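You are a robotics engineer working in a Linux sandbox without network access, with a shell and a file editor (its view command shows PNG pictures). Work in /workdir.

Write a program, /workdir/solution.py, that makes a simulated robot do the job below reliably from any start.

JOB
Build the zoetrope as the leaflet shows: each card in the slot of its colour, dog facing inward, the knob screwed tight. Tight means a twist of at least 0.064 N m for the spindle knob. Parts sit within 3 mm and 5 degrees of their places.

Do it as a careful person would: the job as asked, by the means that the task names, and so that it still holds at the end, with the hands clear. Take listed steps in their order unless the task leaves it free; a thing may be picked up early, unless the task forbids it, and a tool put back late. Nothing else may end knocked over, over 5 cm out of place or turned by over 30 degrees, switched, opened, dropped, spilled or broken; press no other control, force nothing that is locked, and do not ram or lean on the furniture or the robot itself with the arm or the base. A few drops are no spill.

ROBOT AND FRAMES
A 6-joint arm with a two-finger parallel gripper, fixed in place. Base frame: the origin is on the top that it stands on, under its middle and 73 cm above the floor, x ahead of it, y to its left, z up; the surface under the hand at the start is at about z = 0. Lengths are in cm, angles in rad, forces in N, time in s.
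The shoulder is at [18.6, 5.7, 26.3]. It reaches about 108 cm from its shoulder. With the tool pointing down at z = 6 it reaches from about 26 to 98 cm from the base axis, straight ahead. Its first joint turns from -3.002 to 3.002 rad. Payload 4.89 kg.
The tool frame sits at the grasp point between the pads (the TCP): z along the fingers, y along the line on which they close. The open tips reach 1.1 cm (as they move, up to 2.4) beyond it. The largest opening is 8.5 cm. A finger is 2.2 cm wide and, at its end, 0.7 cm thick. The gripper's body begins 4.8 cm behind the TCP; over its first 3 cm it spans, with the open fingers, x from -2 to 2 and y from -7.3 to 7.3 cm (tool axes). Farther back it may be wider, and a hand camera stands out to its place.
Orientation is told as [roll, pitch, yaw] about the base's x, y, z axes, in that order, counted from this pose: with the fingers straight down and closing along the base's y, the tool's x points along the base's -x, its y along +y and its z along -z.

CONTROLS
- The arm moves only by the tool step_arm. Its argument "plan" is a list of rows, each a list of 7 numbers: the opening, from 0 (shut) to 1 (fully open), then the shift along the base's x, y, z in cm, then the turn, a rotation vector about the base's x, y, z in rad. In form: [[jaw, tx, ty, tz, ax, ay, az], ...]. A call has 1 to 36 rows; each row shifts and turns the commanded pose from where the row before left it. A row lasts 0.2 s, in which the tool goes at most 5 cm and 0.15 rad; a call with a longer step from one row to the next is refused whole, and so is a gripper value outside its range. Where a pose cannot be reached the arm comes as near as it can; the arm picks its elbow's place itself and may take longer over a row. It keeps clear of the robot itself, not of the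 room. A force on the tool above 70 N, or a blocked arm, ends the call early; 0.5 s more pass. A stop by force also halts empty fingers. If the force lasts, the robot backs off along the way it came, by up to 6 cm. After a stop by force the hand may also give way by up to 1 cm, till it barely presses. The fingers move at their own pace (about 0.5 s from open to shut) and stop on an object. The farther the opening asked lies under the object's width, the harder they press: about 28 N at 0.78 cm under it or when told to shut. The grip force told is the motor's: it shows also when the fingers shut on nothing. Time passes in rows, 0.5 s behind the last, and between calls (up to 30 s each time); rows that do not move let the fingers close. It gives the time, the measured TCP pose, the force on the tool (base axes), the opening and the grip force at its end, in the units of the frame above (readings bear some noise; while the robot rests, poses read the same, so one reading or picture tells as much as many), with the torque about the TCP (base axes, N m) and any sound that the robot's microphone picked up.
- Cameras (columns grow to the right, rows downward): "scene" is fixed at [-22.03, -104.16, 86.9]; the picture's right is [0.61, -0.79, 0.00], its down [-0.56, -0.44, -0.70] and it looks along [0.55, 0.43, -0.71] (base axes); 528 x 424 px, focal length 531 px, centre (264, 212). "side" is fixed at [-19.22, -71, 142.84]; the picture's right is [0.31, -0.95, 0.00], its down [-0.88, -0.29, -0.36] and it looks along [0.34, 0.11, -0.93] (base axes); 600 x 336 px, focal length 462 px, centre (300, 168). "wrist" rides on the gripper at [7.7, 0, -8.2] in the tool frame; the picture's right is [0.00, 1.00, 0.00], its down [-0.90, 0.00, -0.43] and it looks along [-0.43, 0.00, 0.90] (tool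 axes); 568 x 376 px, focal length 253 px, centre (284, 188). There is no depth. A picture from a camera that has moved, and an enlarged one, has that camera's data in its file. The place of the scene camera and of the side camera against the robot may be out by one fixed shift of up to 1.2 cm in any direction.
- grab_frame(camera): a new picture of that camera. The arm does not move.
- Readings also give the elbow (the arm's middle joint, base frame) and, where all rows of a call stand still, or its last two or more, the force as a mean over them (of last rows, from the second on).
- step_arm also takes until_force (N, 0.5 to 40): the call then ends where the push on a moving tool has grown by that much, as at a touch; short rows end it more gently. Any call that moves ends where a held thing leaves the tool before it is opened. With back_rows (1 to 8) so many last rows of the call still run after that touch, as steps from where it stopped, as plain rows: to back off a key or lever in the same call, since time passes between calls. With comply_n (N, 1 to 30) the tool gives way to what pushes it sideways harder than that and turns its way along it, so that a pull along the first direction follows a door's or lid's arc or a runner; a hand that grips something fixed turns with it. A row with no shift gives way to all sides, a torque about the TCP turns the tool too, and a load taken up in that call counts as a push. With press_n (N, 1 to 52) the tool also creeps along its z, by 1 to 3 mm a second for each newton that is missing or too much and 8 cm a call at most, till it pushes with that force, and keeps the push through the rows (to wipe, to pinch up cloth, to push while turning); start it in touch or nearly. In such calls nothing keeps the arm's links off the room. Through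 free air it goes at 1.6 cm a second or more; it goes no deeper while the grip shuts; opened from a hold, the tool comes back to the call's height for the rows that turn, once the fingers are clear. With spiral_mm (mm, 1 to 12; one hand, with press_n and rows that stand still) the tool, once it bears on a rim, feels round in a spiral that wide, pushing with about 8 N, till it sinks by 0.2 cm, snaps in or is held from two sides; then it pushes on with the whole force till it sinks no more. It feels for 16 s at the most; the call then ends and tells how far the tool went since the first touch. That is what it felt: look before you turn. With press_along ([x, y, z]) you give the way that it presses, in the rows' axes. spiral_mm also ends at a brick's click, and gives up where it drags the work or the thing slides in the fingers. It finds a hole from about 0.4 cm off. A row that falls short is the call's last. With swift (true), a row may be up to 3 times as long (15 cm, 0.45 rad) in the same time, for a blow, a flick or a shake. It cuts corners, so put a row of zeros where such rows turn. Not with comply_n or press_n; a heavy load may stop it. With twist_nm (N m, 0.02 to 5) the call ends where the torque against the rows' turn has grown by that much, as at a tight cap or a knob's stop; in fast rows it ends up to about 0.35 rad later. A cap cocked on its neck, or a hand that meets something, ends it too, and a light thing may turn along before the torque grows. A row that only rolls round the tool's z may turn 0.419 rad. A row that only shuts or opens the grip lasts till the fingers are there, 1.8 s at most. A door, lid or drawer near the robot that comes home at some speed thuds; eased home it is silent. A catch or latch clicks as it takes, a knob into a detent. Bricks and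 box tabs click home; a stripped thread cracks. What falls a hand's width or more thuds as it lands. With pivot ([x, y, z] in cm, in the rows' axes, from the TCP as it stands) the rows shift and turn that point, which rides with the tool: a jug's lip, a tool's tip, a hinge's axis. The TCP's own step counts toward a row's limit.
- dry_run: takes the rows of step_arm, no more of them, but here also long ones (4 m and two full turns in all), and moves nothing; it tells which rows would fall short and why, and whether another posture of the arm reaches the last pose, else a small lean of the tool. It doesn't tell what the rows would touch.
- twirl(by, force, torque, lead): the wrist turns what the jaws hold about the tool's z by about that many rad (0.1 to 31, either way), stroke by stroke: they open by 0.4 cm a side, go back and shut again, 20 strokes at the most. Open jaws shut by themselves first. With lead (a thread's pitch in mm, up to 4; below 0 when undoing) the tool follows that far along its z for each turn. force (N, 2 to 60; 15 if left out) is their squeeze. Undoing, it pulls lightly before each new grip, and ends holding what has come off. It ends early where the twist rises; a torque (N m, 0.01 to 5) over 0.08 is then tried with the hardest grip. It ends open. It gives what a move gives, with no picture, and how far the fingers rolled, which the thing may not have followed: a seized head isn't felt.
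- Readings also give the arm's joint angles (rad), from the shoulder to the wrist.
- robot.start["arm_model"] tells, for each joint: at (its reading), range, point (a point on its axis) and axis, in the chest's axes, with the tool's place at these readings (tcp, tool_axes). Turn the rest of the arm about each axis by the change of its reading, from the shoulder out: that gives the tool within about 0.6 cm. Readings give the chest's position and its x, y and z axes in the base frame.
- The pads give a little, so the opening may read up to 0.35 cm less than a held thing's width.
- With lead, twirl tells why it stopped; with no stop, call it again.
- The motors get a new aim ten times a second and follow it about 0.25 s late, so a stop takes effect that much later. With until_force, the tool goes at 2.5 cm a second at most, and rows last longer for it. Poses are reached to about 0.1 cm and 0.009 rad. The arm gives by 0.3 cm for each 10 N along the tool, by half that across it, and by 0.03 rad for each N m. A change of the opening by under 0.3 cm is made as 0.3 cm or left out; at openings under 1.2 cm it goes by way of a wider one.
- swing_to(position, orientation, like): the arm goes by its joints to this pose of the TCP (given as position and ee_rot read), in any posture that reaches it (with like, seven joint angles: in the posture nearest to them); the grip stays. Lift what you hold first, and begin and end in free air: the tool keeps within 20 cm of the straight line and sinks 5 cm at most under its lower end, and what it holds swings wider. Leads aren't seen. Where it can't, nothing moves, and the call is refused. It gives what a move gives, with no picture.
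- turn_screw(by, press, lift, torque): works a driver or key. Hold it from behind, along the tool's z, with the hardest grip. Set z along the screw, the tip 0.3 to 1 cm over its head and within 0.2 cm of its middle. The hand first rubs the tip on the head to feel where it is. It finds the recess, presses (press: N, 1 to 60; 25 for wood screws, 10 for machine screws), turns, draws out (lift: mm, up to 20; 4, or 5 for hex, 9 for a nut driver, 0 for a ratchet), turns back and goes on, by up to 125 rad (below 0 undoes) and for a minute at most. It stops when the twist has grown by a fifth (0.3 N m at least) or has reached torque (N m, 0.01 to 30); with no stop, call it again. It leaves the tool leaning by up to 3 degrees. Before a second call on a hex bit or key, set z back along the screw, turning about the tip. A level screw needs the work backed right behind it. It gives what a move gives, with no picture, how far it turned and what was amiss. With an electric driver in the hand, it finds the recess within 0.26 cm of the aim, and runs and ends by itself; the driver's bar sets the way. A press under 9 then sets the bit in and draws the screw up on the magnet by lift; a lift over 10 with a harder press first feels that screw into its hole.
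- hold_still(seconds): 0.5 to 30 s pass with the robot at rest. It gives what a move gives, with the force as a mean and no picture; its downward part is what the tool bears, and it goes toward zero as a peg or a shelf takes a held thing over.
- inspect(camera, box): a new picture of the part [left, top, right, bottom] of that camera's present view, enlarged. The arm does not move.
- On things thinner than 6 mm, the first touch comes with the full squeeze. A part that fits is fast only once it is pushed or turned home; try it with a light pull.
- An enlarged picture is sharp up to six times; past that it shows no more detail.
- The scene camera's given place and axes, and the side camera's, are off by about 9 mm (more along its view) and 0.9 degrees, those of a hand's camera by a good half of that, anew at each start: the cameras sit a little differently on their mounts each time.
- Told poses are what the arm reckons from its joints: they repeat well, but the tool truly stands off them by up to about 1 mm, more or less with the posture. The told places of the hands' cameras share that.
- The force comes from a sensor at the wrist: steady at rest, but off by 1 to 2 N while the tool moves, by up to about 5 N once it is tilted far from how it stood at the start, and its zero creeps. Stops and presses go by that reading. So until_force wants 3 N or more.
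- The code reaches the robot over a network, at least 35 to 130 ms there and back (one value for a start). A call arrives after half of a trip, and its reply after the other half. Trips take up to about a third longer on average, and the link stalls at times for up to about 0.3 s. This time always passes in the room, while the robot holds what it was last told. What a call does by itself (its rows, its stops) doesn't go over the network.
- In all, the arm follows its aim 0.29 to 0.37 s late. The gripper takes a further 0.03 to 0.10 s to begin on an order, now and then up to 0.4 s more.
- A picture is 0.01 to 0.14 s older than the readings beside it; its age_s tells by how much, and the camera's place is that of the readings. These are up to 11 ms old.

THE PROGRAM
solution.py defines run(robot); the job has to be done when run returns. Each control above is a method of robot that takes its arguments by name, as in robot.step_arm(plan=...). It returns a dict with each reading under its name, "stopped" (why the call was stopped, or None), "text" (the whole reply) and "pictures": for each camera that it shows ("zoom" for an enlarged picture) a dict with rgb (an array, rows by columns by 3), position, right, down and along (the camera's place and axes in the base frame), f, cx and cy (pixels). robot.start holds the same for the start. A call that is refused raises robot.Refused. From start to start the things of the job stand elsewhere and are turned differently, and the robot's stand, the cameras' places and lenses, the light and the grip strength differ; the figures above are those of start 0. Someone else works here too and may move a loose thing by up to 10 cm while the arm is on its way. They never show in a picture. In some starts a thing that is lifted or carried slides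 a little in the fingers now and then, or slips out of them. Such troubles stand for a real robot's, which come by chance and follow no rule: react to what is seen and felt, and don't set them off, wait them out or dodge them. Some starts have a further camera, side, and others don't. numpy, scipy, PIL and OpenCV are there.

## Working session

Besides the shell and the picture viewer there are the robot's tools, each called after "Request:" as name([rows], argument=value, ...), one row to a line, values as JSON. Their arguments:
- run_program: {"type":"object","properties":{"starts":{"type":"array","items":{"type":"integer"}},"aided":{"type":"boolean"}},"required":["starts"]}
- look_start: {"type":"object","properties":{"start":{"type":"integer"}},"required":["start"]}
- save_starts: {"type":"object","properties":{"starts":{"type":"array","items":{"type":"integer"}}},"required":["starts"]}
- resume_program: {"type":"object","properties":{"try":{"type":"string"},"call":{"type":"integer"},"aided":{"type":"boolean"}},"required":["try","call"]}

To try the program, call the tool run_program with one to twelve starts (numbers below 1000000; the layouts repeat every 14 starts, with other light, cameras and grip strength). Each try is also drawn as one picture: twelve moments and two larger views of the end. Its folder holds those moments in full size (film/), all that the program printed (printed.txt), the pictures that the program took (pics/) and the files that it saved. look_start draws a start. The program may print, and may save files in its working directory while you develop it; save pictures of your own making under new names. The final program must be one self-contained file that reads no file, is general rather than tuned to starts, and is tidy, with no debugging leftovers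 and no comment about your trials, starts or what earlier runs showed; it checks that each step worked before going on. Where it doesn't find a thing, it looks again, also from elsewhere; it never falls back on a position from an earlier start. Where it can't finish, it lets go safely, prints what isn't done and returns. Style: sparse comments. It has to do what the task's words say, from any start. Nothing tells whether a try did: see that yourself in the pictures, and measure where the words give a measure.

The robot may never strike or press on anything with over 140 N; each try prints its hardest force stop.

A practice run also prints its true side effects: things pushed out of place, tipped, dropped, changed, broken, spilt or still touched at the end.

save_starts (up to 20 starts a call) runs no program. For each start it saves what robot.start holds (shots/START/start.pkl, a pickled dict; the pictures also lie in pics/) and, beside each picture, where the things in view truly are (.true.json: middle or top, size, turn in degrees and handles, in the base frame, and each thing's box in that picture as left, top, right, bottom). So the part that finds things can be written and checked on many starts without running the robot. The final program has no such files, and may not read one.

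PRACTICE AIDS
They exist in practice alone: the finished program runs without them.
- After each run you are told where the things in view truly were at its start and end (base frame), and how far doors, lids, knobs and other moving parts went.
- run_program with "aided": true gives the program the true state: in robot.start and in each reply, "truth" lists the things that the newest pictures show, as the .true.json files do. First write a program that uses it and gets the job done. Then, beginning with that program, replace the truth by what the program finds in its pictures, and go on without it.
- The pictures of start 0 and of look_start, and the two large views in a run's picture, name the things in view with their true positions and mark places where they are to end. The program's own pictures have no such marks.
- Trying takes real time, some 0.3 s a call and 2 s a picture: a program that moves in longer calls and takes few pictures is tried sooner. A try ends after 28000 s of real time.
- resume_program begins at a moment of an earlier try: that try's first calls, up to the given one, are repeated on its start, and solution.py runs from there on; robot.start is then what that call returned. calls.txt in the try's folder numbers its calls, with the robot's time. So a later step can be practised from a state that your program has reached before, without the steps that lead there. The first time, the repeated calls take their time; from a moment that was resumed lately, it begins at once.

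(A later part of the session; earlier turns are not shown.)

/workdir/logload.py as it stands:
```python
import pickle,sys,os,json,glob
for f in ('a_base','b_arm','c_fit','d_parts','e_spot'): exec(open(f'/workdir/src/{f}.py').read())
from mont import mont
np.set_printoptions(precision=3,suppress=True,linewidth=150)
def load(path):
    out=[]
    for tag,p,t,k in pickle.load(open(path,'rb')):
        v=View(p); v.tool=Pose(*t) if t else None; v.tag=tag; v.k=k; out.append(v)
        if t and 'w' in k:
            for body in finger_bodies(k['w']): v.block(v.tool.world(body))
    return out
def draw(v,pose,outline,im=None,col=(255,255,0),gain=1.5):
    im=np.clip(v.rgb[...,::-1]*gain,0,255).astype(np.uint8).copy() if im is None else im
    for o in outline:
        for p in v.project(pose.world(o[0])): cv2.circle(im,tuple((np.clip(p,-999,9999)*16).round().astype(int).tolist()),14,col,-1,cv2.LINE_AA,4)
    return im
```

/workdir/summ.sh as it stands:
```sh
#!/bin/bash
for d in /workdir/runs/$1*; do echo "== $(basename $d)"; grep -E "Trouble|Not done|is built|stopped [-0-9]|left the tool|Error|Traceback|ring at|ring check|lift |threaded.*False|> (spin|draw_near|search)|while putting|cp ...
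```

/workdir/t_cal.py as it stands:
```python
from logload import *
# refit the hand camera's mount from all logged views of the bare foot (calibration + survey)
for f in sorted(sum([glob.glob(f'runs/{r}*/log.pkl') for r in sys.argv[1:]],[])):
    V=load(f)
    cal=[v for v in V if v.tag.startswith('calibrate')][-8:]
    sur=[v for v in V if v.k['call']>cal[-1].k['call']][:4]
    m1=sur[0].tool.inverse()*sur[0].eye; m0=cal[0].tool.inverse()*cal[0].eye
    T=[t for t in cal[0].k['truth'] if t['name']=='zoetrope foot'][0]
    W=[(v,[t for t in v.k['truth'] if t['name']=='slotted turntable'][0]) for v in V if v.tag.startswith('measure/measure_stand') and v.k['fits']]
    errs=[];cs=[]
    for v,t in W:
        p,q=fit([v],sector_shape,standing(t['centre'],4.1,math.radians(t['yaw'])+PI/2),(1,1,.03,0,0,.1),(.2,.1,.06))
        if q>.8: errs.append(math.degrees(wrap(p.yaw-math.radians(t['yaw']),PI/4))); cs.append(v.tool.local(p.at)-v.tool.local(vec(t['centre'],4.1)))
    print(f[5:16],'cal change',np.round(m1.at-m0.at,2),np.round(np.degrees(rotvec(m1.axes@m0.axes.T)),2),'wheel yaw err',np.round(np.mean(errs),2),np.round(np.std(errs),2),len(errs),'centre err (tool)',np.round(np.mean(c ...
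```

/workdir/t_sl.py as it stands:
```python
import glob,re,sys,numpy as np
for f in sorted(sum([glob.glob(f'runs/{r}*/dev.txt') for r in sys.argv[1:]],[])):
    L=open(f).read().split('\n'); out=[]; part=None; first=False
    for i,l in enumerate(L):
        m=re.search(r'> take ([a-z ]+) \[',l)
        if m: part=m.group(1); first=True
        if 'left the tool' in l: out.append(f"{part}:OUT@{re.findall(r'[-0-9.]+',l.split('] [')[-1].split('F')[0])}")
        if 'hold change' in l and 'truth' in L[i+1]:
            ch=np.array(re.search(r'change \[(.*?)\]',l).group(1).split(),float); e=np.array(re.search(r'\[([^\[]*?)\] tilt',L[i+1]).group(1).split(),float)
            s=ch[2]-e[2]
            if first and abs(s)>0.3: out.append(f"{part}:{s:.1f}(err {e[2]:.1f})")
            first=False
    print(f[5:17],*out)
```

Request:
run_program(starts=[29,34,41,42,46,49,50,52,53,27,26,19], aided=true)

```text
start 29: the program ran to its end; ended at 1213 s after 919 calls; force stops 0; side effects: none; picture: runs/025_start29/film.png
truly, at the start (base frame, cm): zoetrope foot middle [29.4, -48.2, 4.1], turned -11.0 degrees; picture card middle [24.7, -33.7, 5.5], turned -78.0 degrees; picture card middle [29.6, -64.4, 5.5], turned -77.0 degrees; picture card middle [27.9, -24.9, 5.5], turned -78.0 degrees; picture card middle [36.2, -71.0, 5.5], turned -77.0 degrees; picture card middle [23.0, -25.9, 5.5], turned -78.0 degrees; picture card middle [34.4, -63.2, 5.5], turned -77.0 degrees; picture card middle [31.4, -72.2, 5.5], turned -77.0 degrees; picture card middle [29.6, -32.7, 5.5], turned -78.0 degrees; slotted turntable middle [43.8, -89.9, 1.4], turned -118.0 degrees; rim ring middle [28.8, -7.1, 0.7], turned 178.0 degrees; bearing collar middle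 [45.5, -57.6, 0.9], turned -47.0 degrees; nylon washer middle [18.6, -66.2, 2.3], turned 102.0 degrees; nylon washer middle [19.8, -71.7, 2.3], turned 102.0 degrees; spindle knob middle [15.2, -59.5, 1.2], turned -63.0 degrees
truly, at the end (base frame, cm): zoetrope foot middle [29.4, -48.1, 4.1], turned -16.0 degrees; picture card middle [35.3, -51.4, 8.6], turned -119.0 degrees; picture card middle [31.3, -54.7, 8.6], turned -164.0 degrees; picture card middle [26.1, -54.1, 8.6], turned 151.0 degrees; picture card middle [22.8, -50.0, 8.6], turned 106.0 degrees; picture card middle [23.4, -44.8, 8.6], turned 61.0 degrees; picture card middle [27.5, -41.6, 8.6], turned 16.0 degrees; picture card middle [32.7, -42.2, 8.6], turned -29.0 degrees; picture card middle [35.9, -46.2, 8.6], turned -74.0 degrees; slotted turntable middle [29.4, -48.1, 5.5], turned -119.0 degrees; rim ring middle [29.5, -48.1, 12.3], turned -157.0 degrees; bearing collar middle [29.4, -48.2, 2.9], turned -112.0 degrees; nylon washer middle [29.4, -48.1, 3.9], turned 106.0 degrees; nylon washer middle [29.4, -48.1, 7.0], turned 108.0 degrees; spindle knob middle [29.4, -48.1, 8.5], turned 95.0 degrees; card rack middle [32.9, -67.7, 1.5], turned -77.0 degrees
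The zoetrope is built.

start 34: the program ran to its end; ended at 1164 s after 815 calls; force stops 0; side effects: none; picture: runs/025_start34/film.png
truly, at the start (base frame, cm): zoetrope foot middle [31.0, -61.8, 4.1], turned -16.0 degrees; picture card middle [25.0, -40.2, 5.5], turned -106.0 degrees; picture card middle [34.5, -76.5, 5.5], turned -93.0 degrees; picture card middle [32.1, -33.9, 5.5], turned -106.0 degrees; picture card middle [39.0, -84.8, 5.5], turned -93.0 degrees; picture card middle [27.3, -32.5, 5.5], turned -106.0 degrees; picture card middle [39.5, -76.8, 5.5], turned -93.0 degrees; picture card middle [34.0, -84.5, 5.5], turned -93.0 degrees; picture card middle [29.8, -41.6, 5.5], turned -106.0 degrees; slotted turntable middle [16.8, -96.1, 1.4], turned 114.0 degrees; rim ring middle [45.2, -24.8, 0.7], turned -87.0 degrees; bearing collar middle [16.2, -57.8, 0.9], turned -48.0 degrees; nylon washer middle [15.9, -73.8, 2.3], turned 96.0 degrees; nylon washer middle [16.4, -79.4, 2.3], turned 96.0 degrees; spindle knob middle [11.2, -50.8, 1.2], turned 149.0 degrees; card rack middle [28.6, -37.1, 1.5], turned -106.0 degrees
truly, at the end (base frame, cm): zoetrope foot middle [31.0, -61.8, 4.1], turned -18.0 degrees; picture card middle [25.5, -65.8, 8.6], turned 126.0 degrees; picture card middle [24.2, -60.8, 8.6], turned 81.0 degrees; picture card middle [26.9, -56.3, 8.6], turned 36.0 degrees; picture card middle [32.0, -55.1, 8.6], turned -9.0 degrees; picture card middle [36.3, -57.8, 8.6], turned -54.0 degrees; picture card middle [37.7, -62.8, 8.6], turned -99.0 degrees; picture card middle [35.0, -67.2, 8.6], turned -144.0 degrees; picture card middle [29.9, -68.5, 8.6], turned 171.0 degrees; slotted turntable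 middle [31.0, -61.8, 5.5], turned 126.0 degrees; rim ring middle [30.9, -61.8, 12.4], turned -121.0 degrees; bearing collar middle [31.0, -61.8, 2.9], turned -37.0 degrees; nylon washer middle [31.0, -61.8, 3.9], turned 108.0 degrees; nylon washer middle [31.0, -61.8, 7.0], turned 108.0 degrees; spindle knob middle [31.0, -61.8, 8.5], turned -46.0 degrees; leaflet middle [54.2, -69.8, 13.3], turned -86.0 degrees
The zoetrope is built.

start 41: the program ran to its end; ended at 1081 s after 886 calls; force stops 0; side effects: none; picture: runs/025_start41/film.png
truly, at the start (base frame, cm): zoetrope foot middle [64.4, -28.7, 4.1], turned -179.0 degrees; picture card middle [59.7, -10.0, 5.5], turned -50.0 degrees; picture card middle [80.8, -33.6, 5.5], turned -51.0 degrees; picture card middle [58.4, -0.6, 5.5], turned -50.0 degrees; picture card middle [89.7, -36.7, 5.5], turned -51.0 degrees; picture card middle [54.6, -3.8, 5.5], turned -50.0 degrees; picture card middle [84.7, -30.5, 5.5], turned -51.0 degrees; picture card middle [85.8, -39.8, 5.5], turned -51.0 degrees; picture card middle [63.5, -6.8, 5.5], turned -50.0 degrees; slotted turntable middle [96.4, -51.4, 1.4], turned -137.0 degrees; rim ring middle [44.0, 10.4, 0.7], turned -41.0 degrees; bearing collar middle [57.5, -18.8, 0.9], turned -140.0 degrees; nylon washer middle [71.3, -44.1, 2.3], turned 105.0 degrees; nylon washer middle [72.7, -49.5, 2.3], turned 105.0 degrees; spindle knob middle [74.1, -17.4, 1.2], turned 41.0 degrees; card rack middle [59.1, -5.3, 1.5], turned -50.0 degrees
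truly, at the end (base frame, cm): zoetrope foot middle [64.5, -28.7, 4.1], turned 171.0 degrees; picture card middle [69.2, -33.5, 8.6], turned -135.0 degrees; picture card middle [64.4, -35.5, 8.6], turned 180.0 degrees; picture card middle [59.6, -33.5, 8.6], turned 135.0 degrees; picture card middle [57.7, -28.7, 8.6], turned 90.0 degrees; picture card middle [59.7, -23.8, 8.6], turned 45.0 degrees; picture card middle [64.5, -21.9, 8.6], turned 0.0 degrees; picture card middle [69.3, -23.9, 8.6], turned -45.0 degrees; picture card middle [71.2, -28.7, 8.6], turned -90.0 degrees; slotted turntable middle [64.4, -28.7, 5.5], turned -135.0 degrees; rim ring middle [64.3, -28.8, 12.3], turned -64.0 degrees; nylon washer middle [64.4, -28.7, 3.9], turned 114.0 degrees; nylon washer middle [64.4, -28.7, 7.0], turned 135.0 degrees; spindle knob middle [64.5, -28.7, 8.5], turned 132.0 degrees; peg block middle [72.0, -46.8, 1.3], turned -75.0 degrees; card rack middle [85.3, -35.1, 1.5], turned -51.0 degrees
The zoetrope is built.

start 42: the program ran to its end; ended at 1150 s after 852 calls; force stops 0; side effects: none; picture: runs/025_start42/film.png
truly, at the start (base frame, cm): zoetrope foot middle [30.5, -55.3, 4.1], turned 112.0 degrees; picture card middle [34.9, -38.5, 5.5], turned -89.0 degrees; picture card middle [39.6, -68.7, 5.5], turned -90.0 degrees; picture card middle [39.7, -30.4, 5.5], turned -89.0 degrees; picture card middle [44.6, -76.7, 5.5], turned -90.0 degrees; picture card middle [34.7, -30.5, 5.5], turned -89.0 degrees; picture card middle [44.6, -68.7, 5.5], turned -90.0 degrees; picture card middle [39.6, -76.7, 5.5], turned -90.0 degrees; picture card middle [39.9, -38.4, 5.5], turned -89.0 degrees; slotted turntable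 middle [37.5, -93.0, 1.4], turned 8.0 degrees; rim ring middle [33.5, -13.5, 0.7], turned 114.0 degrees; bearing collar middle [17.6, -33.8, 0.9], turned -31.0 degrees; nylon washer middle [24.6, -74.5, 2.3], turned 55.0 degrees; nylon washer middle [21.4, -79.1, 2.3], turned 55.0 degrees; spindle knob middle [42.9, -60.7, 1.2], turned -108.0 degrees
truly, at the end (base frame, cm): zoetrope foot middle [30.7, -55.2, 4.1], turned 108.0 degrees; picture card middle [31.0, -48.5, 8.6], turned -2.0 degrees; picture card middle [35.6, -50.7, 8.6], turned -47.0 degrees; picture card middle [37.4, -55.5, 8.6], turned -92.0 degrees; picture card middle [35.3, -60.2, 8.6], turned -137.0 degrees; picture card middle [30.5, -62.1, 8.6], turned 178.0 degrees; picture card middle [25.7, -59.9, 8.6], turned 133.0 degrees; picture card middle [23.9, -55.1, 8.6], turned 88.0 degrees; picture card middle [26.1, -50.3, 8.6], turned 43.0 degrees; slotted turntable middle [30.7, -55.3, 5.5], turned -2.0 degrees; rim ring middle [30.7, -55.3, 12.4], turned 80.0 degrees; bearing collar middle [30.7, -55.3, 2.9], turned -15.0 degrees; nylon washer middle [30.7, -55.2, 3.9], turned 91.0 degrees; nylon washer middle [30.7, -55.3, 7.0], turned 92.0 degrees; spindle knob middle [30.7, -55.2, 8.5], turned 26.0 degrees; card rack middle [42.1, -72.7, 1.5], turned -90.0 degrees
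The zoetrope is built.

start 46: the program ran to its end; ended at 1092 s after 763 calls; force stops 0; side effects: none; picture: runs/025_start46/film.png
truly, at the start (base frame, cm): zoetrope foot middle [56.7, -14.7, 4.1], turned -78.0 degrees; picture card middle [40.8, -1.5, 5.5], turned -21.0 degrees; picture card middle [71.3, -23.8, 5.5], turned -29.0 degrees; picture card middle [35.0, 6.0, 5.5], turned -21.0 degrees; picture card middle [80.7, -23.3, 5.5], turned -29.0 degrees; picture card middle [33.3, 1.3, 5.5], turned -21.0 degrees; picture card middle [73.7, -19.4, 5.5], turned -29.0 degrees; picture card middle [78.3, -27.7, 5.5], turned -29.0 degrees; picture card middle [42.5, 3.2, 5.5], turned -21.0 degrees; slotted turntable middle [89.4, -44.3, 1.4], turned -74.0 degrees; rim ring middle [23.7, 15.5, 0.7], turned 52.0 degrees; bearing collar middle [71.9, -11.2, 0.9], turned -49.0 degrees; nylon washer middle [56.8, -37.2, 2.3], turned 135.0 degrees; nylon washer middle [60.8, -41.1, 2.3], turned 135.0 degrees; spindle knob middle [50.0, 10.5, 1.2], turned 114.0 degrees; leaflet middle [68.1, 12.9, 13.3], turned -46.0 degrees
truly, at the end (base frame, cm): zoetrope foot middle [56.7, -14.6, 4.1], turned -80.0 degrees; picture card middle [62.1, -10.6, 8.6], turned -53.0 degrees; picture card middle [63.4, -15.6, 8.6], turned -98.0 degrees; picture card middle [60.8, -20.1, 8.6], turned -143.0 degrees; picture card middle [55.7, -21.3, 8.6], turned 172.0 degrees; picture card middle [51.2, -18.8, 8.6], turned 127.0 degrees; picture card middle [50.0, -13.7, 8.6], turned 82.0 degrees; picture card middle [52.6, -9.2, 8.6], turned 37.0 degrees; picture card middle [57.6, -8.0, 8.6], turned -8.0 degrees; slotted turntable middle [56.7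, -14.6, 5.5], turned -53.0 degrees; rim ring middle [56.6, -14.7, 12.4], turned 67.0 degrees; bearing collar middle [56.7, -14.6, 2.9], turned -126.0 degrees; nylon washer middle [56.7, -14.6, 3.9], turned 151.0 degrees; nylon washer middle [56.7, -14.6, 7.0], turned 153.0 degrees; spindle knob middle [56.7, -14.6, 8.5], turned -143.0 degrees; card rack middle [76.0, -23.6, 1.5], turned -29.0 degrees
The zoetrope is built.

start 49: the program ran to its end; ended at 1190 s after 903 calls; force stops 0; side effects: none; picture: runs/025_start49/film.png
truly, at the start (base frame, cm): zoetrope foot middle [57.0, -30.3, 4.1], turned 54.0 degrees; picture card middle [54.7, -13.7, 5.5], turned -46.0 degrees; picture card middle [76.4, -33.3, 5.5], turned -43.0 degrees; picture card middle [52.7, -4.5, 5.5], turned -46.0 degrees; picture card middle [85.6, -35.1, 5.5], turned -43.0 degrees; picture card middle [49.2, -8.0, 5.5], turned -46.0 degrees; picture card middle [79.8, -29.6, 5.5], turned -43.0 degrees; picture card middle [82.2, -38.7, 5.5], turned -43.0 degrees; picture card middle [58.3, -10.2, 5.5], turned -46.0 degrees; slotted turntable middle [92.6, -53.9, 1.4], turned -22.0 degrees; rim ring middle [43.9, 16.7, 0.7], turned 167.0 degrees; bearing collar middle [47.7, -15.3, 0.9], turned -8.0 degrees; nylon washer middle [64.9, -39.7, 2.3], turned 116.0 degrees; nylon washer middle [67.4, -44.7, 2.3], turned 116.0 degrees; spindle knob middle [32.6, -14.2, 1.2], turned 13.0 degrees
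truly, at the end (base frame, cm): zoetrope foot middle [64.1, -28.9, 4.1], turned 51.0 degrees; picture card middle [67.3, -22.9, 8.6], turned -28.0 degrees; picture card middle [70.7, -26.9, 8.6], turned -73.0 degrees; picture card middle [70.2, -32.1, 8.6], turned -118.0 degrees; picture card middle [66.2, -35.4, 8.6], turned -163.0 degrees; picture card middle [61.0, -35.0, 8.6], turned 152.0 degrees; picture card middle [57.7, -30.9, 8.6], turned 107.0 degrees; picture card middle [58.2, -25.7, 8.6], turned 62.0 degrees; picture card middle [62.1, -22.4, 8.6], turned 17.0 degrees; slotted turntable middle [64.2, -28.9, 5.5], turned -28.0 degrees; rim ring middle [64.1, -28.9, 12.3], turned 114.0 degrees; spindle knob middle [64.1, -28.9, 8.5], turned 172.0 degrees; peg block middle [66.1, -42.2, 1.3], turned -64.0 degrees; card rack middle [81.0, -34.2, 1.5], turned -43.0 degrees; leaflet middle [80.2, -6.1, 13.3], turned -53.0 degrees; card rack middle [53.8, -9.1, 1.5], turned -46.0 degrees
The zoetrope is built.

start 50: the program ran to its end; ended at 1075 s after 815 calls; force stops 0; side effects: none; picture: runs/025_start50/film.png
truly, at the start (base frame, cm): zoetrope foot middle [11.7, -62.2, 4.1], turned -109.0 degrees; picture card middle [29.5, -45.3, 5.5], turned -92.0 degrees; picture card middle [32.4, -73.0, 5.5], turned -122.0 degrees; picture card middle [34.8, -37.5, 5.5], turned -92.0 degrees; picture card middle [32.5, -82.4, 5.5], turned -122.0 degrees; picture card middle [29.8, -37.3, 5.5], turned -92.0 degrees; picture card middle [36.7, -75.6, 5.5], turned -122.0 degrees; picture card middle [28.2, -79.8, 5.5], turned -122.0 degrees; picture card middle [34.5, -45.5, 5.5], turned -92.0 degrees; slotted turntable middle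 [22.8, -99.3, 1.4], turned -124.0 degrees; rim ring middle [36.5, -19.6, 0.7], turned 9.0 degrees; bearing collar middle [3.9, -41.8, 0.9], turned 28.0 degrees; nylon washer middle [11.8, -77.7, 2.3], turned 85.0 degrees; nylon washer middle [11.3, -83.3, 2.3], turned 85.0 degrees; spindle knob middle [23.6, -61.1, 1.2], turned 88.0 degrees; leaflet middle [52.8, -54.9, 13.3], turned -94.0 degrees
truly, at the end (base frame, cm): zoetrope foot middle [11.7, -62.2, 4.1], turned -112.0 degrees; picture card middle [16.5, -67.0, 8.6], turned -134.0 degrees; picture card middle [11.8, -69.0, 8.6], turned -179.0 degrees; picture card middle [7.0, -67.1, 8.6], turned 136.0 degrees; picture card middle [4.9, -62.4, 8.6], turned 91.0 degrees; picture card middle [6.8, -57.5, 8.6], turned 46.0 degrees; picture card middle [11.6, -55.5, 8.6], turned 1.0 degrees; picture card middle [16.5, -57.4, 8.6], turned -44.0 degrees; picture card middle [18.4, -62.2, 8.6], turned -89.0 degrees; slotted turntable middle [11.7, -62.2, 5.5], turned -134.0 degrees; rim ring middle [11.6, -62.2, 12.3], turned -43.0 degrees; bearing collar middle [11.8, -62.3, 2.9], turned -31.0 degrees; nylon washer middle [11.7, -62.3, 3.9], turned 81.0 degrees; nylon washer middle [11.7, -62.2, 7.0], turned 82.0 degrees; spindle knob middle [11.7, -62.2, 8.5], turned -58.0 degrees; peg block middle [11.5, -80.5, 1.3], turned -95.0 degrees
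The zoetrope is built.

start 52: the program ran to its end; ended at 1142 s after 849 calls; force stops 0; side effects: none; picture: runs/025_start52/film.png
truly, at the start (base frame, cm): zoetrope foot middle [35.8, -44.2, 4.1], turned 175.0 degrees; picture card middle [29.5, -31.7, 5.5], turned -90.0 degrees; picture card middle [34.8, -62.1, 5.5], turned -120.0 degrees; picture card middle [34.5, -23.8, 5.5], turned -90.0 degrees; picture card middle [35.2, -71.5, 5.5], turned -120.0 degrees; picture card middle [29.5, -23.7, 5.5], turned -90.0 degrees; picture card middle [39.2, -64.6, 5.5], turned -120.0 degrees; picture card middle [30.9, -69.0, 5.5], turned -120.0 degrees; picture card middle [34.5, -31.8, 5.5], turned -90.0 degrees; slotted turntable middle [36.6, -88.9, 1.4], turned 113.0 degrees; rim ring middle [48.6, -16.9, 0.7], turned 87.0 degrees; bearing collar middle [23.2, -27.0, 0.9], turned 13.0 degrees; nylon washer middle [21.0, -62.8, 2.3], turned 92.0 degrees; nylon washer middle [21.2, -68.4, 2.3], turned 92.0 degrees; spindle knob middle [19.3, -47.2, 1.2], turned -45.0 degrees; peg block middle [21.1, -65.6, 1.3], turned -88.0 degrees
truly, at the end (base frame, cm): picture card middle [29.7, -47.3, 8.6], turned 117.0 degrees; picture card middle [29.3, -42.1, 8.6], turned 72.0 degrees; picture card middle [32.7, -38.1, 8.6], turned 27.0 degrees; picture card middle [37.8, -37.7, 8.6], turned -18.0 degrees; picture card middle [41.7, -41.0, 8.6], turned -63.0 degrees; picture card middle [42.2, -46.2, 8.6], turned -108.0 degrees; picture card middle [38.9, -50.2, 8.6], turned -153.0 degrees; picture card middle [33.7, -50.7, 8.6], turned 162.0 degrees; slotted turntable middle [35.8, -44.2, 5.5], turned 117.0 degrees; rim ring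 middle [35.8, -44.2, 12.4], turned 46.0 degrees; spindle knob middle [35.8, -44.2, 8.5], turned 134.0 degrees; leaflet middle [56.3, -49.1, 13.3], turned -86.0 degrees; card rack middle [35.1, -66.8, 1.5], turned -120.0 degrees; card rack middle [32.0, -27.7, 1.5], turned -90.0 degrees; peg block middle [21.1, -65.6, 1.3], turned -88.0 degrees
The zoetrope is built.

start 53: the program ran to its end; ended at 1039 s after 748 calls; force stops 0; side effects: none; picture: runs/025_start53/film.png
truly, at the start (base frame, cm): zoetrope foot middle [16.3, -49.6, 4.1], turned 99.0 degrees; picture card middle [37.2, -47.6, 5.5], turned -94.0 degrees; picture card middle [36.4, -69.8, 5.5], turned -97.0 degrees; picture card middle [42.7, -39.9, 5.5], turned -94.0 degrees; picture card middle [40.5, -78.4, 5.5], turned -97.0 degrees; picture card middle [37.7, -39.6, 5.5], turned -94.0 degrees; picture card middle [41.4, -70.4, 5.5], turned -97.0 degrees; picture card middle [35.5, -77.8, 5.5], turned -97.0 degrees; picture card middle [42.2, -47.9, 5.5], turned -94.0 degrees; slotted turntable middle [20.8, -98.5, 1.4], turned -175.0 degrees; rim ring middle [51.6, -21.9, 0.7], turned -132.0 degrees; bearing collar middle [23.2, -64.0, 0.9], turned -110.0 degrees; nylon washer middle [10.5, -72.1, 2.3], turned 85.0 degrees; nylon washer middle [10.0, -77.7, 2.3], turned 85.0 degrees; spindle knob middle [27.5, -37.4, 1.2], turned -151.0 degrees; peg block middle [10.2, -74.9, 1.3], turned -95.0 degrees
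truly, at the end (base frame, cm): zoetrope foot middle [16.3, -49.5, 4.1], turned 97.0 degrees; picture card middle [16.8, -56.3, 8.6], turned -176.0 degrees; picture card middle [11.9, -54.7, 8.6], turned 139.0 degrees; picture card middle [9.5, -50.0, 8.6], turned 94.0 degrees; picture card middle [11.2, -45.1, 8.6], turned 49.0 degrees; picture card middle [15.7, -42.7, 8.6], turned 4.0 degrees; picture card middle [20.7, -44.3, 8.6], turned -41.0 degrees; picture card middle [23.1, -49.0, 8.6], turned -86.0 degrees; picture card middle [21.4, -53.9, 8.6], turned -131.0 degrees; slotted turntable middle [16.3, -49.5, 5.5], turned -176.0 degrees; rim ring middle [16.2, -49.5, 12.3], turned 166.0 degrees; bearing collar middle [16.4, -49.5, 2.9], turned -119.0 degrees; nylon washer middle [16.3, -49.5, 3.9], turned 87.0 degrees; nylon washer middle [16.3, -49.5, 7.0], turned 86.0 degrees; spindle knob middle [16.3, -49.5, 8.5], turned -22.0 degrees; peg block middle [10.2, -74.9, 1.3], turned -95.0 degrees
The zoetrope is built.

start 27: the program ran to its end; ended at 1099 s after 820 calls; force stops 0; side effects: none; picture: runs/025_start27/film.png
truly, at the start (base frame, cm): zoetrope foot middle [64.4, -28.7, 4.1], turned -179.0 degrees; picture card middle [59.7, -10.0, 5.5], turned -50.0 degrees; picture card middle [80.8, -33.6, 5.5], turned -51.0 degrees; picture card middle [58.4, -0.6, 5.5], turned -50.0 degrees; picture card middle [89.7, -36.7, 5.5], turned -51.0 degrees; picture card middle [54.6, -3.8, 5.5], turned -50.0 degrees; picture card middle [84.7, -30.5, 5.5], turned -51.0 degrees; picture card middle [85.8, -39.8, 5.5], turned -51.0 degrees; picture card middle [63.5, -6.8, 5.5], turned -50.0 degrees; slotted turntable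 middle [96.4, -51.4, 1.4], turned -137.0 degrees; rim ring middle [44.0, 10.4, 0.7], turned -41.0 degrees; bearing collar middle [57.5, -18.8, 0.9], turned -140.0 degrees; nylon washer middle [71.3, -44.1, 2.3], turned 105.0 degrees; nylon washer middle [72.7, -49.5, 2.3], turned 105.0 degrees; spindle knob middle [74.1, -17.4, 1.2], turned 41.0 degrees; card rack middle [59.1, -5.3, 1.5], turned -50.0 degrees
truly, at the end (base frame, cm): zoetrope foot middle [64.4, -28.7, 4.1], turned 178.0 degrees; picture card middle [68.3, -34.3, 8.6], turned -145.0 degrees; picture card middle [63.2, -35.4, 8.6], turned 170.0 degrees; picture card middle [58.9, -32.6, 8.6], turned 125.0 degrees; picture card middle [57.7, -27.6, 8.6], turned 80.0 degrees; picture card middle [60.4, -23.2, 8.6], turned 35.0 degrees; picture card middle [65.5, -22.0, 8.6], turned -10.0 degrees; picture card middle [69.9, -24.8, 8.6], turned -55.0 degrees; picture card middle [71.1, -29.9, 8.6], turned -100.0 degrees; slotted turntable middle [64.4, -28.7, 5.5], turned -145.0 degrees; rim ring middle [64.3, -28.8, 12.4], turned -65.0 degrees; bearing collar middle [64.4, -28.7, 2.9], turned -107.0 degrees; nylon washer middle [64.4, -28.7, 3.9], turned 116.0 degrees; nylon washer middle [64.4, -28.7, 7.0], turned 145.0 degrees; spindle knob middle [64.4, -28.7, 8.5], turned 139.0 degrees; peg block middle [72.0, -46.8, 1.3], turned -75.0 degrees
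The zoetrope is built.

start 26: the program ran to its end; ended at 1093 s after 790 calls; force stops 0; side effects: none; picture: runs/025_start26/film.png
truly, at the start (base frame, cm): zoetrope foot middle [50.8, -31.4, 4.1], turned -49.0 degrees; picture card middle [44.1, -14.5, 5.5], turned -14.0 degrees; picture card middle [67.8, -25.0, 5.5], turned -50.0 degrees; picture card middle [37.6, -7.7, 5.5], turned -14.0 degrees; picture card middle [76.8, -27.8, 5.5], turned -50.0 degrees; picture card middle [36.3, -12.5, 5.5], turned -14.0 degrees; picture card middle [71.7, -21.7, 5.5], turned -50.0 degrees; picture card middle [73.0, -31.1, 5.5], turned -50.0 degrees; picture card middle [45.3, -9.7, 5.5], turned -14.0 degrees; slotted turntable middle [94.5, -46.1, 1.4], turned 64.0 degrees; rim ring middle [25.9, 7.9, 0.7], turned -79.0 degrees; bearing collar middle [34.9, -26.9, 0.9], turned -1.0 degrees; nylon washer middle [65.4, -38.7, 2.3], turned 127.0 degrees; nylon washer middle [68.8, -43.1, 2.3], turned 127.0 degrees; spindle knob middle [50.9, -5.3, 1.2], turned 123.0 degrees
truly, at the end (base frame, cm): zoetrope foot middle [50.9, -31.5, 4.1], turned -53.0 degrees; picture card middle [44.8, -28.4, 8.6], turned 63.0 degrees; picture card middle [48.8, -25.0, 8.6], turned 18.0 degrees; picture card middle [54.0, -25.4, 8.6], turned -27.0 degrees; picture card middle [57.4, -29.4, 8.6], turned -72.0 degrees; picture card middle [57.0, -34.5, 8.6], turned -117.0 degrees; picture card middle [53.0, -37.9, 8.6], turned -162.0 degrees; picture card middle [47.8, -37.5, 8.6], turned 153.0 degrees; picture card middle [44.4, -33.5, 8.6], turned 108.0 degrees; slotted turntable middle [50.9, -31.5, 5.5], turned 63.0 degrees; rim ring middle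 [50.9, -31.6, 12.3], turned -152.0 degrees; bearing collar middle [50.9, -31.5, 2.9], turned 16.0 degrees; nylon washer middle [50.9, -31.4, 3.9], turned 119.0 degrees; nylon washer middle [50.9, -31.5, 7.0], turned 120.0 degrees; spindle knob middle [50.9, -31.5, 8.5], turned -37.0 degrees; peg block middle [67.1, -40.9, 1.3], turned -53.0 degrees
The zoetrope is built.

start 19: the program ran to its end; ended at 1023 s after 725 calls; force stops 0; side effects: none; picture: runs/025_start19/film.png
truly, at the start (base frame, cm): zoetrope foot middle [16.0, -54.8, 4.1], turned -55.0 degrees; picture card middle [29.3, -42.8, 5.5], turned -93.0 degrees; picture card middle [29.9, -70.2, 5.5], turned -93.0 degrees; picture card middle [34.7, -35.1, 5.5], turned -93.0 degrees; picture card middle [34.5, -78.4, 5.5], turned -93.0 degrees; picture card middle [29.7, -34.8, 5.5], turned -93.0 degrees; picture card middle [34.8, -70.4, 5.5], turned -93.0 degrees; picture card middle [29.5, -78.2, 5.5], turned -93.0 degrees; picture card middle [34.3, -43.1, 5.5], turned -93.0 degrees; slotted turntable middle [14.7, -96.6, 1.4], turned -53.0 degrees; rim ring middle [31.8, -17.6, 0.7], turned -143.0 degrees; bearing collar middle [31.0, -62.7, 0.9], turned 107.0 degrees; nylon washer middle [21.4, -72.4, 2.3], turned 93.0 degrees; nylon washer middle [21.7, -78.0, 2.3], turned 93.0 degrees; spindle knob middle [31.7, -53.6, 1.2], turned -14.0 degrees; peg block middle [21.5, -75.2, 1.3], turned -87.0 degrees
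truly, at the end (base frame, cm): zoetrope foot middle [16.0, -54.8, 4.1], turned -60.0 degrees; picture card middle [20.6, -49.8, 8.6], turned -43.0 degrees; picture card middle [22.7, -54.5, 8.6], turned -88.0 degrees; picture card middle [20.9, -59.4, 8.6], turned -133.0 degrees; picture card middle [16.3, -61.6, 8.6], turned -178.0 degrees; picture card middle [11.4, -59.9, 8.6], turned 137.0 degrees; picture card middle [9.2, -55.1, 8.6], turned 92.0 degrees; picture card middle [10.9, -50.2, 8.6], turned 47.0 degrees; picture card middle [15.7, -48.0, 8.6], turned 2.0 degrees; slotted turntable middle [16.0, -54.8, 5.5], turned -43.0 degrees; rim ring middle [16.0, -54.9, 12.4], turned -177.0 degrees; bearing collar middle [16.0, -54.8, 2.9], turned 88.0 degrees; nylon washer middle [16.0, -54.8, 3.9], turned 50.0 degrees; nylon washer middle [16.0, -54.8, 7.0], turned 133.0 degrees; spindle knob middle [16.0, -54.8, 8.5], turned -19.0 degrees; peg block middle [21.5, -75.2, 1.3], turned -87.0 degrees
The zoetrope is built.
```

```bash
cd /workdir && ./summ.sh 025 150 | grep -v -E "twists|cpu|lift |is built|ring at" | cut -c1-130; python t_sl.py 025; grep -h turned runs/025*/dev.txt | cut -c1-70; python t_cal.py 025 2>/dev/null | cut -c1-150
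```

```text
== 025_start19
[724 1022s]    ring check [ 0.02 -0.   -0.08] [-0.5  0.4] 0.6906474820143885
== 025_start26
[609 857s]   the blue card stopped 0.9 cm above its seat
[724 1022s]   the pink card stopped 1.0 cm above its seat
[789 1092s]    ring check [-0.04 -0.1  -0.04] [-0.2 -0.2] 0.7021276595744681
== 025_start27
[178 163s]  > draw_near [ 96.49 -51.59   0.  ]
[425 564s]   the red card stopped 1.0 cm above its seat
[819 1097s]    ring check [-0.17 -0.02 -0.13] [-1.  -0.3] 0.7246376811594203
== 025_start29
[49 52s] Trouble with the foot: the pictures of the foot do not agree
[495 676s]  > search yellow card
[568 764s]  > spin 3
[639 854s]  > spin 4
[786 1048s]   the purple card stopped 1.0 cm above its seat
[803 1070s]   the purple card stopped 0.9 cm above its seat
[918 1211s]    ring check [ 0.05  0.05 -0.07] [-0.5  0.4] 0.6985294117647058
== 025_start34
[312 486s]  > search red card
[462 692s]   the yellow card stopped 1.0 cm above its seat
[472 707s]   the yellow card stopped 0.9 cm above its seat
[492 733s]   the yellow card stopped 1.1 cm above its seat
[508 755s]   the yellow card stopped 1.0 cm above its seat
[524 777s]   the yellow card stopped 1.1 cm above its seat
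[814 1162s]    ring check [-0.06  0.01 -0.09] [0.4 0.3] 0.6785714285714286
== 025_start41
[110 115s] Trouble with the collar: it slipped out of the fingers
[117 122s]    NOTE after collar | bearing collar [64.5, -28.8, 2.9] 0
[199 166s]  > draw_near [ 96.43 -51.52   0.  ]
[647 792s]   the teal card stopped 1.0 cm above its seat
[667 816s]   the teal card stopped 1.0 cm above its seat
[687 840s]   the teal card stopped 1.1 cm above its seat
[885 1080s]    ring check [-0.1  -0.09 -0.03] [ 0.1 -0.4] 0.6805555555555556
== 025_start42
[192 211s] Trouble with the turntable: the jaws shut to 1.88 cm, which is not the turntable
[202 226s]    threaded turntable False
[679 912s]   the blue card stopped 1.0 cm above its seat
[786 1061s]   the pink card stopped 1.0 cm above its seat
[851 1149s]    ring check [-0.01 -0.06 -0.03] [-0.1 -0.5] 0.6319444444444444
== 025_start46
[398 600s]  > search yellow card
[619 904s]   the purple card stopped 1.0 cm above its seat
[676 979s]   the pink card stopped 1.1 cm above its seat
[696 1005s]   the pink card stopped 1.1 cm above its seat
[762 1091s]    ring check [-0.12 -0.06 -0.06] [-0.5 -0. ] 0.7720588235294118
== 025_start49
[11 8s] Trouble with the foot: the foot has moved
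[59 55s] Trouble with the foot: the pictures of the foot do not agree
[632 837s]  > spin 5
[697 918s]   the blue card stopped 1.1 cm above its seat
[759 1003s]   the purple card stopped 1.1 cm above its seat
[779 1028s]   the purple card stopped 1.1 cm above its seat
[796 1049s]   the purple card stopped 1.1 cm above its seat
[902 1189s]    ring check [-0.04 -0.01 -0.08] [-0.3 -0. ] 0.664179104477612
== 025_start50
[668 895s]   the purple card stopped 1.0 cm above its seat
[688 919s]   the purple card stopped 1.1 cm above its seat
[706 941s]   the purple card stopped 1.1 cm above its seat
[814 1074s]    ring check [-0.09  0.03 -0.07] [ 0. -0.] 0.7152777777777778
== 025_start52
[455 666s]   the yellow card stopped 1.0 cm above its seat
[520 752s]   the green card stopped 1.0 cm above its seat
[697 962s]  > search pink card
[717 986s]  > search pink card
[737 1009s]  > search pink card
[848 1141s]    ring check [ 0.04 -0.05  0.05] [-1.5 -0.2] 0.7394366197183099
== 025_start53
[464 666s]   the yellow card stopped 1.0 cm above its seat
[747 1037s]    ring check [-0.16  0.08 -0.04] [-0.8  0.7] 0.674074074074074
025_start19/
025_start26/
025_start27/
025_start29/
025_start34/
025_start41/ red card:2.3(err 0.0)
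025_start42/
025_start46/
025_start49/
025_start50/
025_start52/
025_start53/
[312 477s] turned 37.52731165062277 6.956904283722391
[346 509s] turned 37.50428064980709 7.077161922233255
[390 518s] turned 37.4790530026283 6.526831791465991
[396 557s] turned 37.540291649515105 7.185105822109981
[309 482s] turned 37.519261650102685 6.771399534840521
[422 500s] turned 37.53302000012434 7.26048523700414
[398 550s] turned 37.55031815059034 7.260675757238839
[318 495s] turned 37.463043503067205 7.115647700763132
[394 537s] turned 37.56113780617816 6.9212040879175065
[349 484s] turned 37.45626214961551 7.032969179561494
[318 485s] turned 37.566251644342636 6.9934904571905
[339 496s] turned 37.47628164928149 7.010664838609738
025_start19 cal change [ 0.18 -0.14 -0.26] [ 0.06 -0.43 -0.06] wheel yaw err 0.07 0.18 22 centre err (tool) [-0.004  0.002  0.008]
025_start26 cal change [-0.06 -0.   -0.59] [-0.26  0.28 -0.  ] wheel yaw err -0.16 0.24 24 centre err (tool) [ 0.004  0.003 -0.049]
025_start27 cal change [0.56 0.06 0.2 ] [ 0.17 -0.04  0.24] wheel yaw err -0.29 0.24 23 centre err (tool) [-0.027 -0.005 -0.032]
025_start29 cal change [-0.11  0.41  0.62] [-0.23  0.07  0.32] wheel yaw err 0.12 0.25 28 centre err (tool) [-0.003  0.006 -0.02 ]
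025_start34 cal change [ 0.03  0.06 -0.06] [ 0.14  0.02 -0.11] wheel yaw err -0.01 0.31 27 centre err (tool) [-0.002  0.007 -0.033]
025_start41 cal change [ 0.71 -0.12 -0.53] [-0.23  0.21  0.22] wheel yaw err 0.11 0.3 25 centre err (tool) [ 0.021  0.003 -0.066]
025_start42 cal change [ 0.26 -0.16  0.07] [ 0.19  0.39 -0.3 ] wheel yaw err 0.01 0.3 24 centre err (tool) [-0.018 -0.002 -0.015]
025_start46 cal change [ 0.03  0.17 -0.26] [ 0.04 -0.3  -0.25] wheel yaw err 0.1 0.34 25 centre err (tool) [-0.005 -0.01  -0.019]
025_start49 cal change [-0.16  0.18 -0.32] [-0.18  0.02 -0.06] wheel yaw err 0.13 0.17 28 centre err (tool) [-0.02  -0.014 -0.037]
025_start50 cal change [ 0.4  -0.21 -0.58] [ 0.34  1.03 -0.27] wheel yaw err -0.02 0.34 25 centre err (tool) [-0.023  0.017 -0.014]
025_start52 cal change [ 0.57  0.08 -0.78] [ 0.06 -0.45 -0.11] wheel yaw err 0.17 0.23 24 centre err (tool) [-0.002 -0.004 -0.023]
025_start53 cal change [-0.13  0.18  1.15] [ 0.17 -0.23  0.17] wheel yaw err -0.14 0.31 23 centre err (tool) [ 0.005  0.008 -0.035]
```

```bash
cd /workdir; ls; wc -l src/*.py; cat mk.sh; cat summ.sh
```

```text
col.py
data.py
dev.txt
geoload.py
lay.py
logload.py
lv.py
mk.sh
mont.py
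pics
runs
shots
show.py
solution.py
src
start0
sub.py
summ.sh
t1.py
t2.py
t3.py
t_cal.py
t_card.py
t_check.py
t_foot.py
t_hold.py
t_hold2.py
t_hold3.py
t_show.py
t_sl.py
t_slide.py
t_spot.py
t_wall.py
t_wash.py
  146 src/a_base.py
  177 src/b_arm.py
  128 src/c_fit.py
  117 src/d_parts.py
  290 src/e_spot.py
  668 src/f_build.py
   69 src/x_data.py
   45 src/x_geo.py
  106 src/x_phys.py
   21 src/x_t.py
   25 src/x_tight.py
   80 src/z_dev.py
 1872 total
#!/bin/bash
cd /workdir; cat src/a_base.py src/b_arm.py src/c_fit.py src/d_parts.py src/e_spot.py src/f_build.py > solution.py
[ "$1" = final ] || cat src/z_dev.py >> solution.py
python -c "import ast;ast.parse(open('solution.py').read())"; python -m pyflakes solution.py 2>/dev/null | head
#!/bin/bash
for d in /workdir/runs/$1*; do echo "== $(basename $d)"; grep -E "Trouble|Not done|is built|stopped [-0-9]|left the tool|Error|Traceback|ring at|ring check|lift |threaded.*False|> (spin|draw_near|search)|while putting|cpu|twists|NOTE" $d/dev.txt | cut -c1-${2:-170}; done
```

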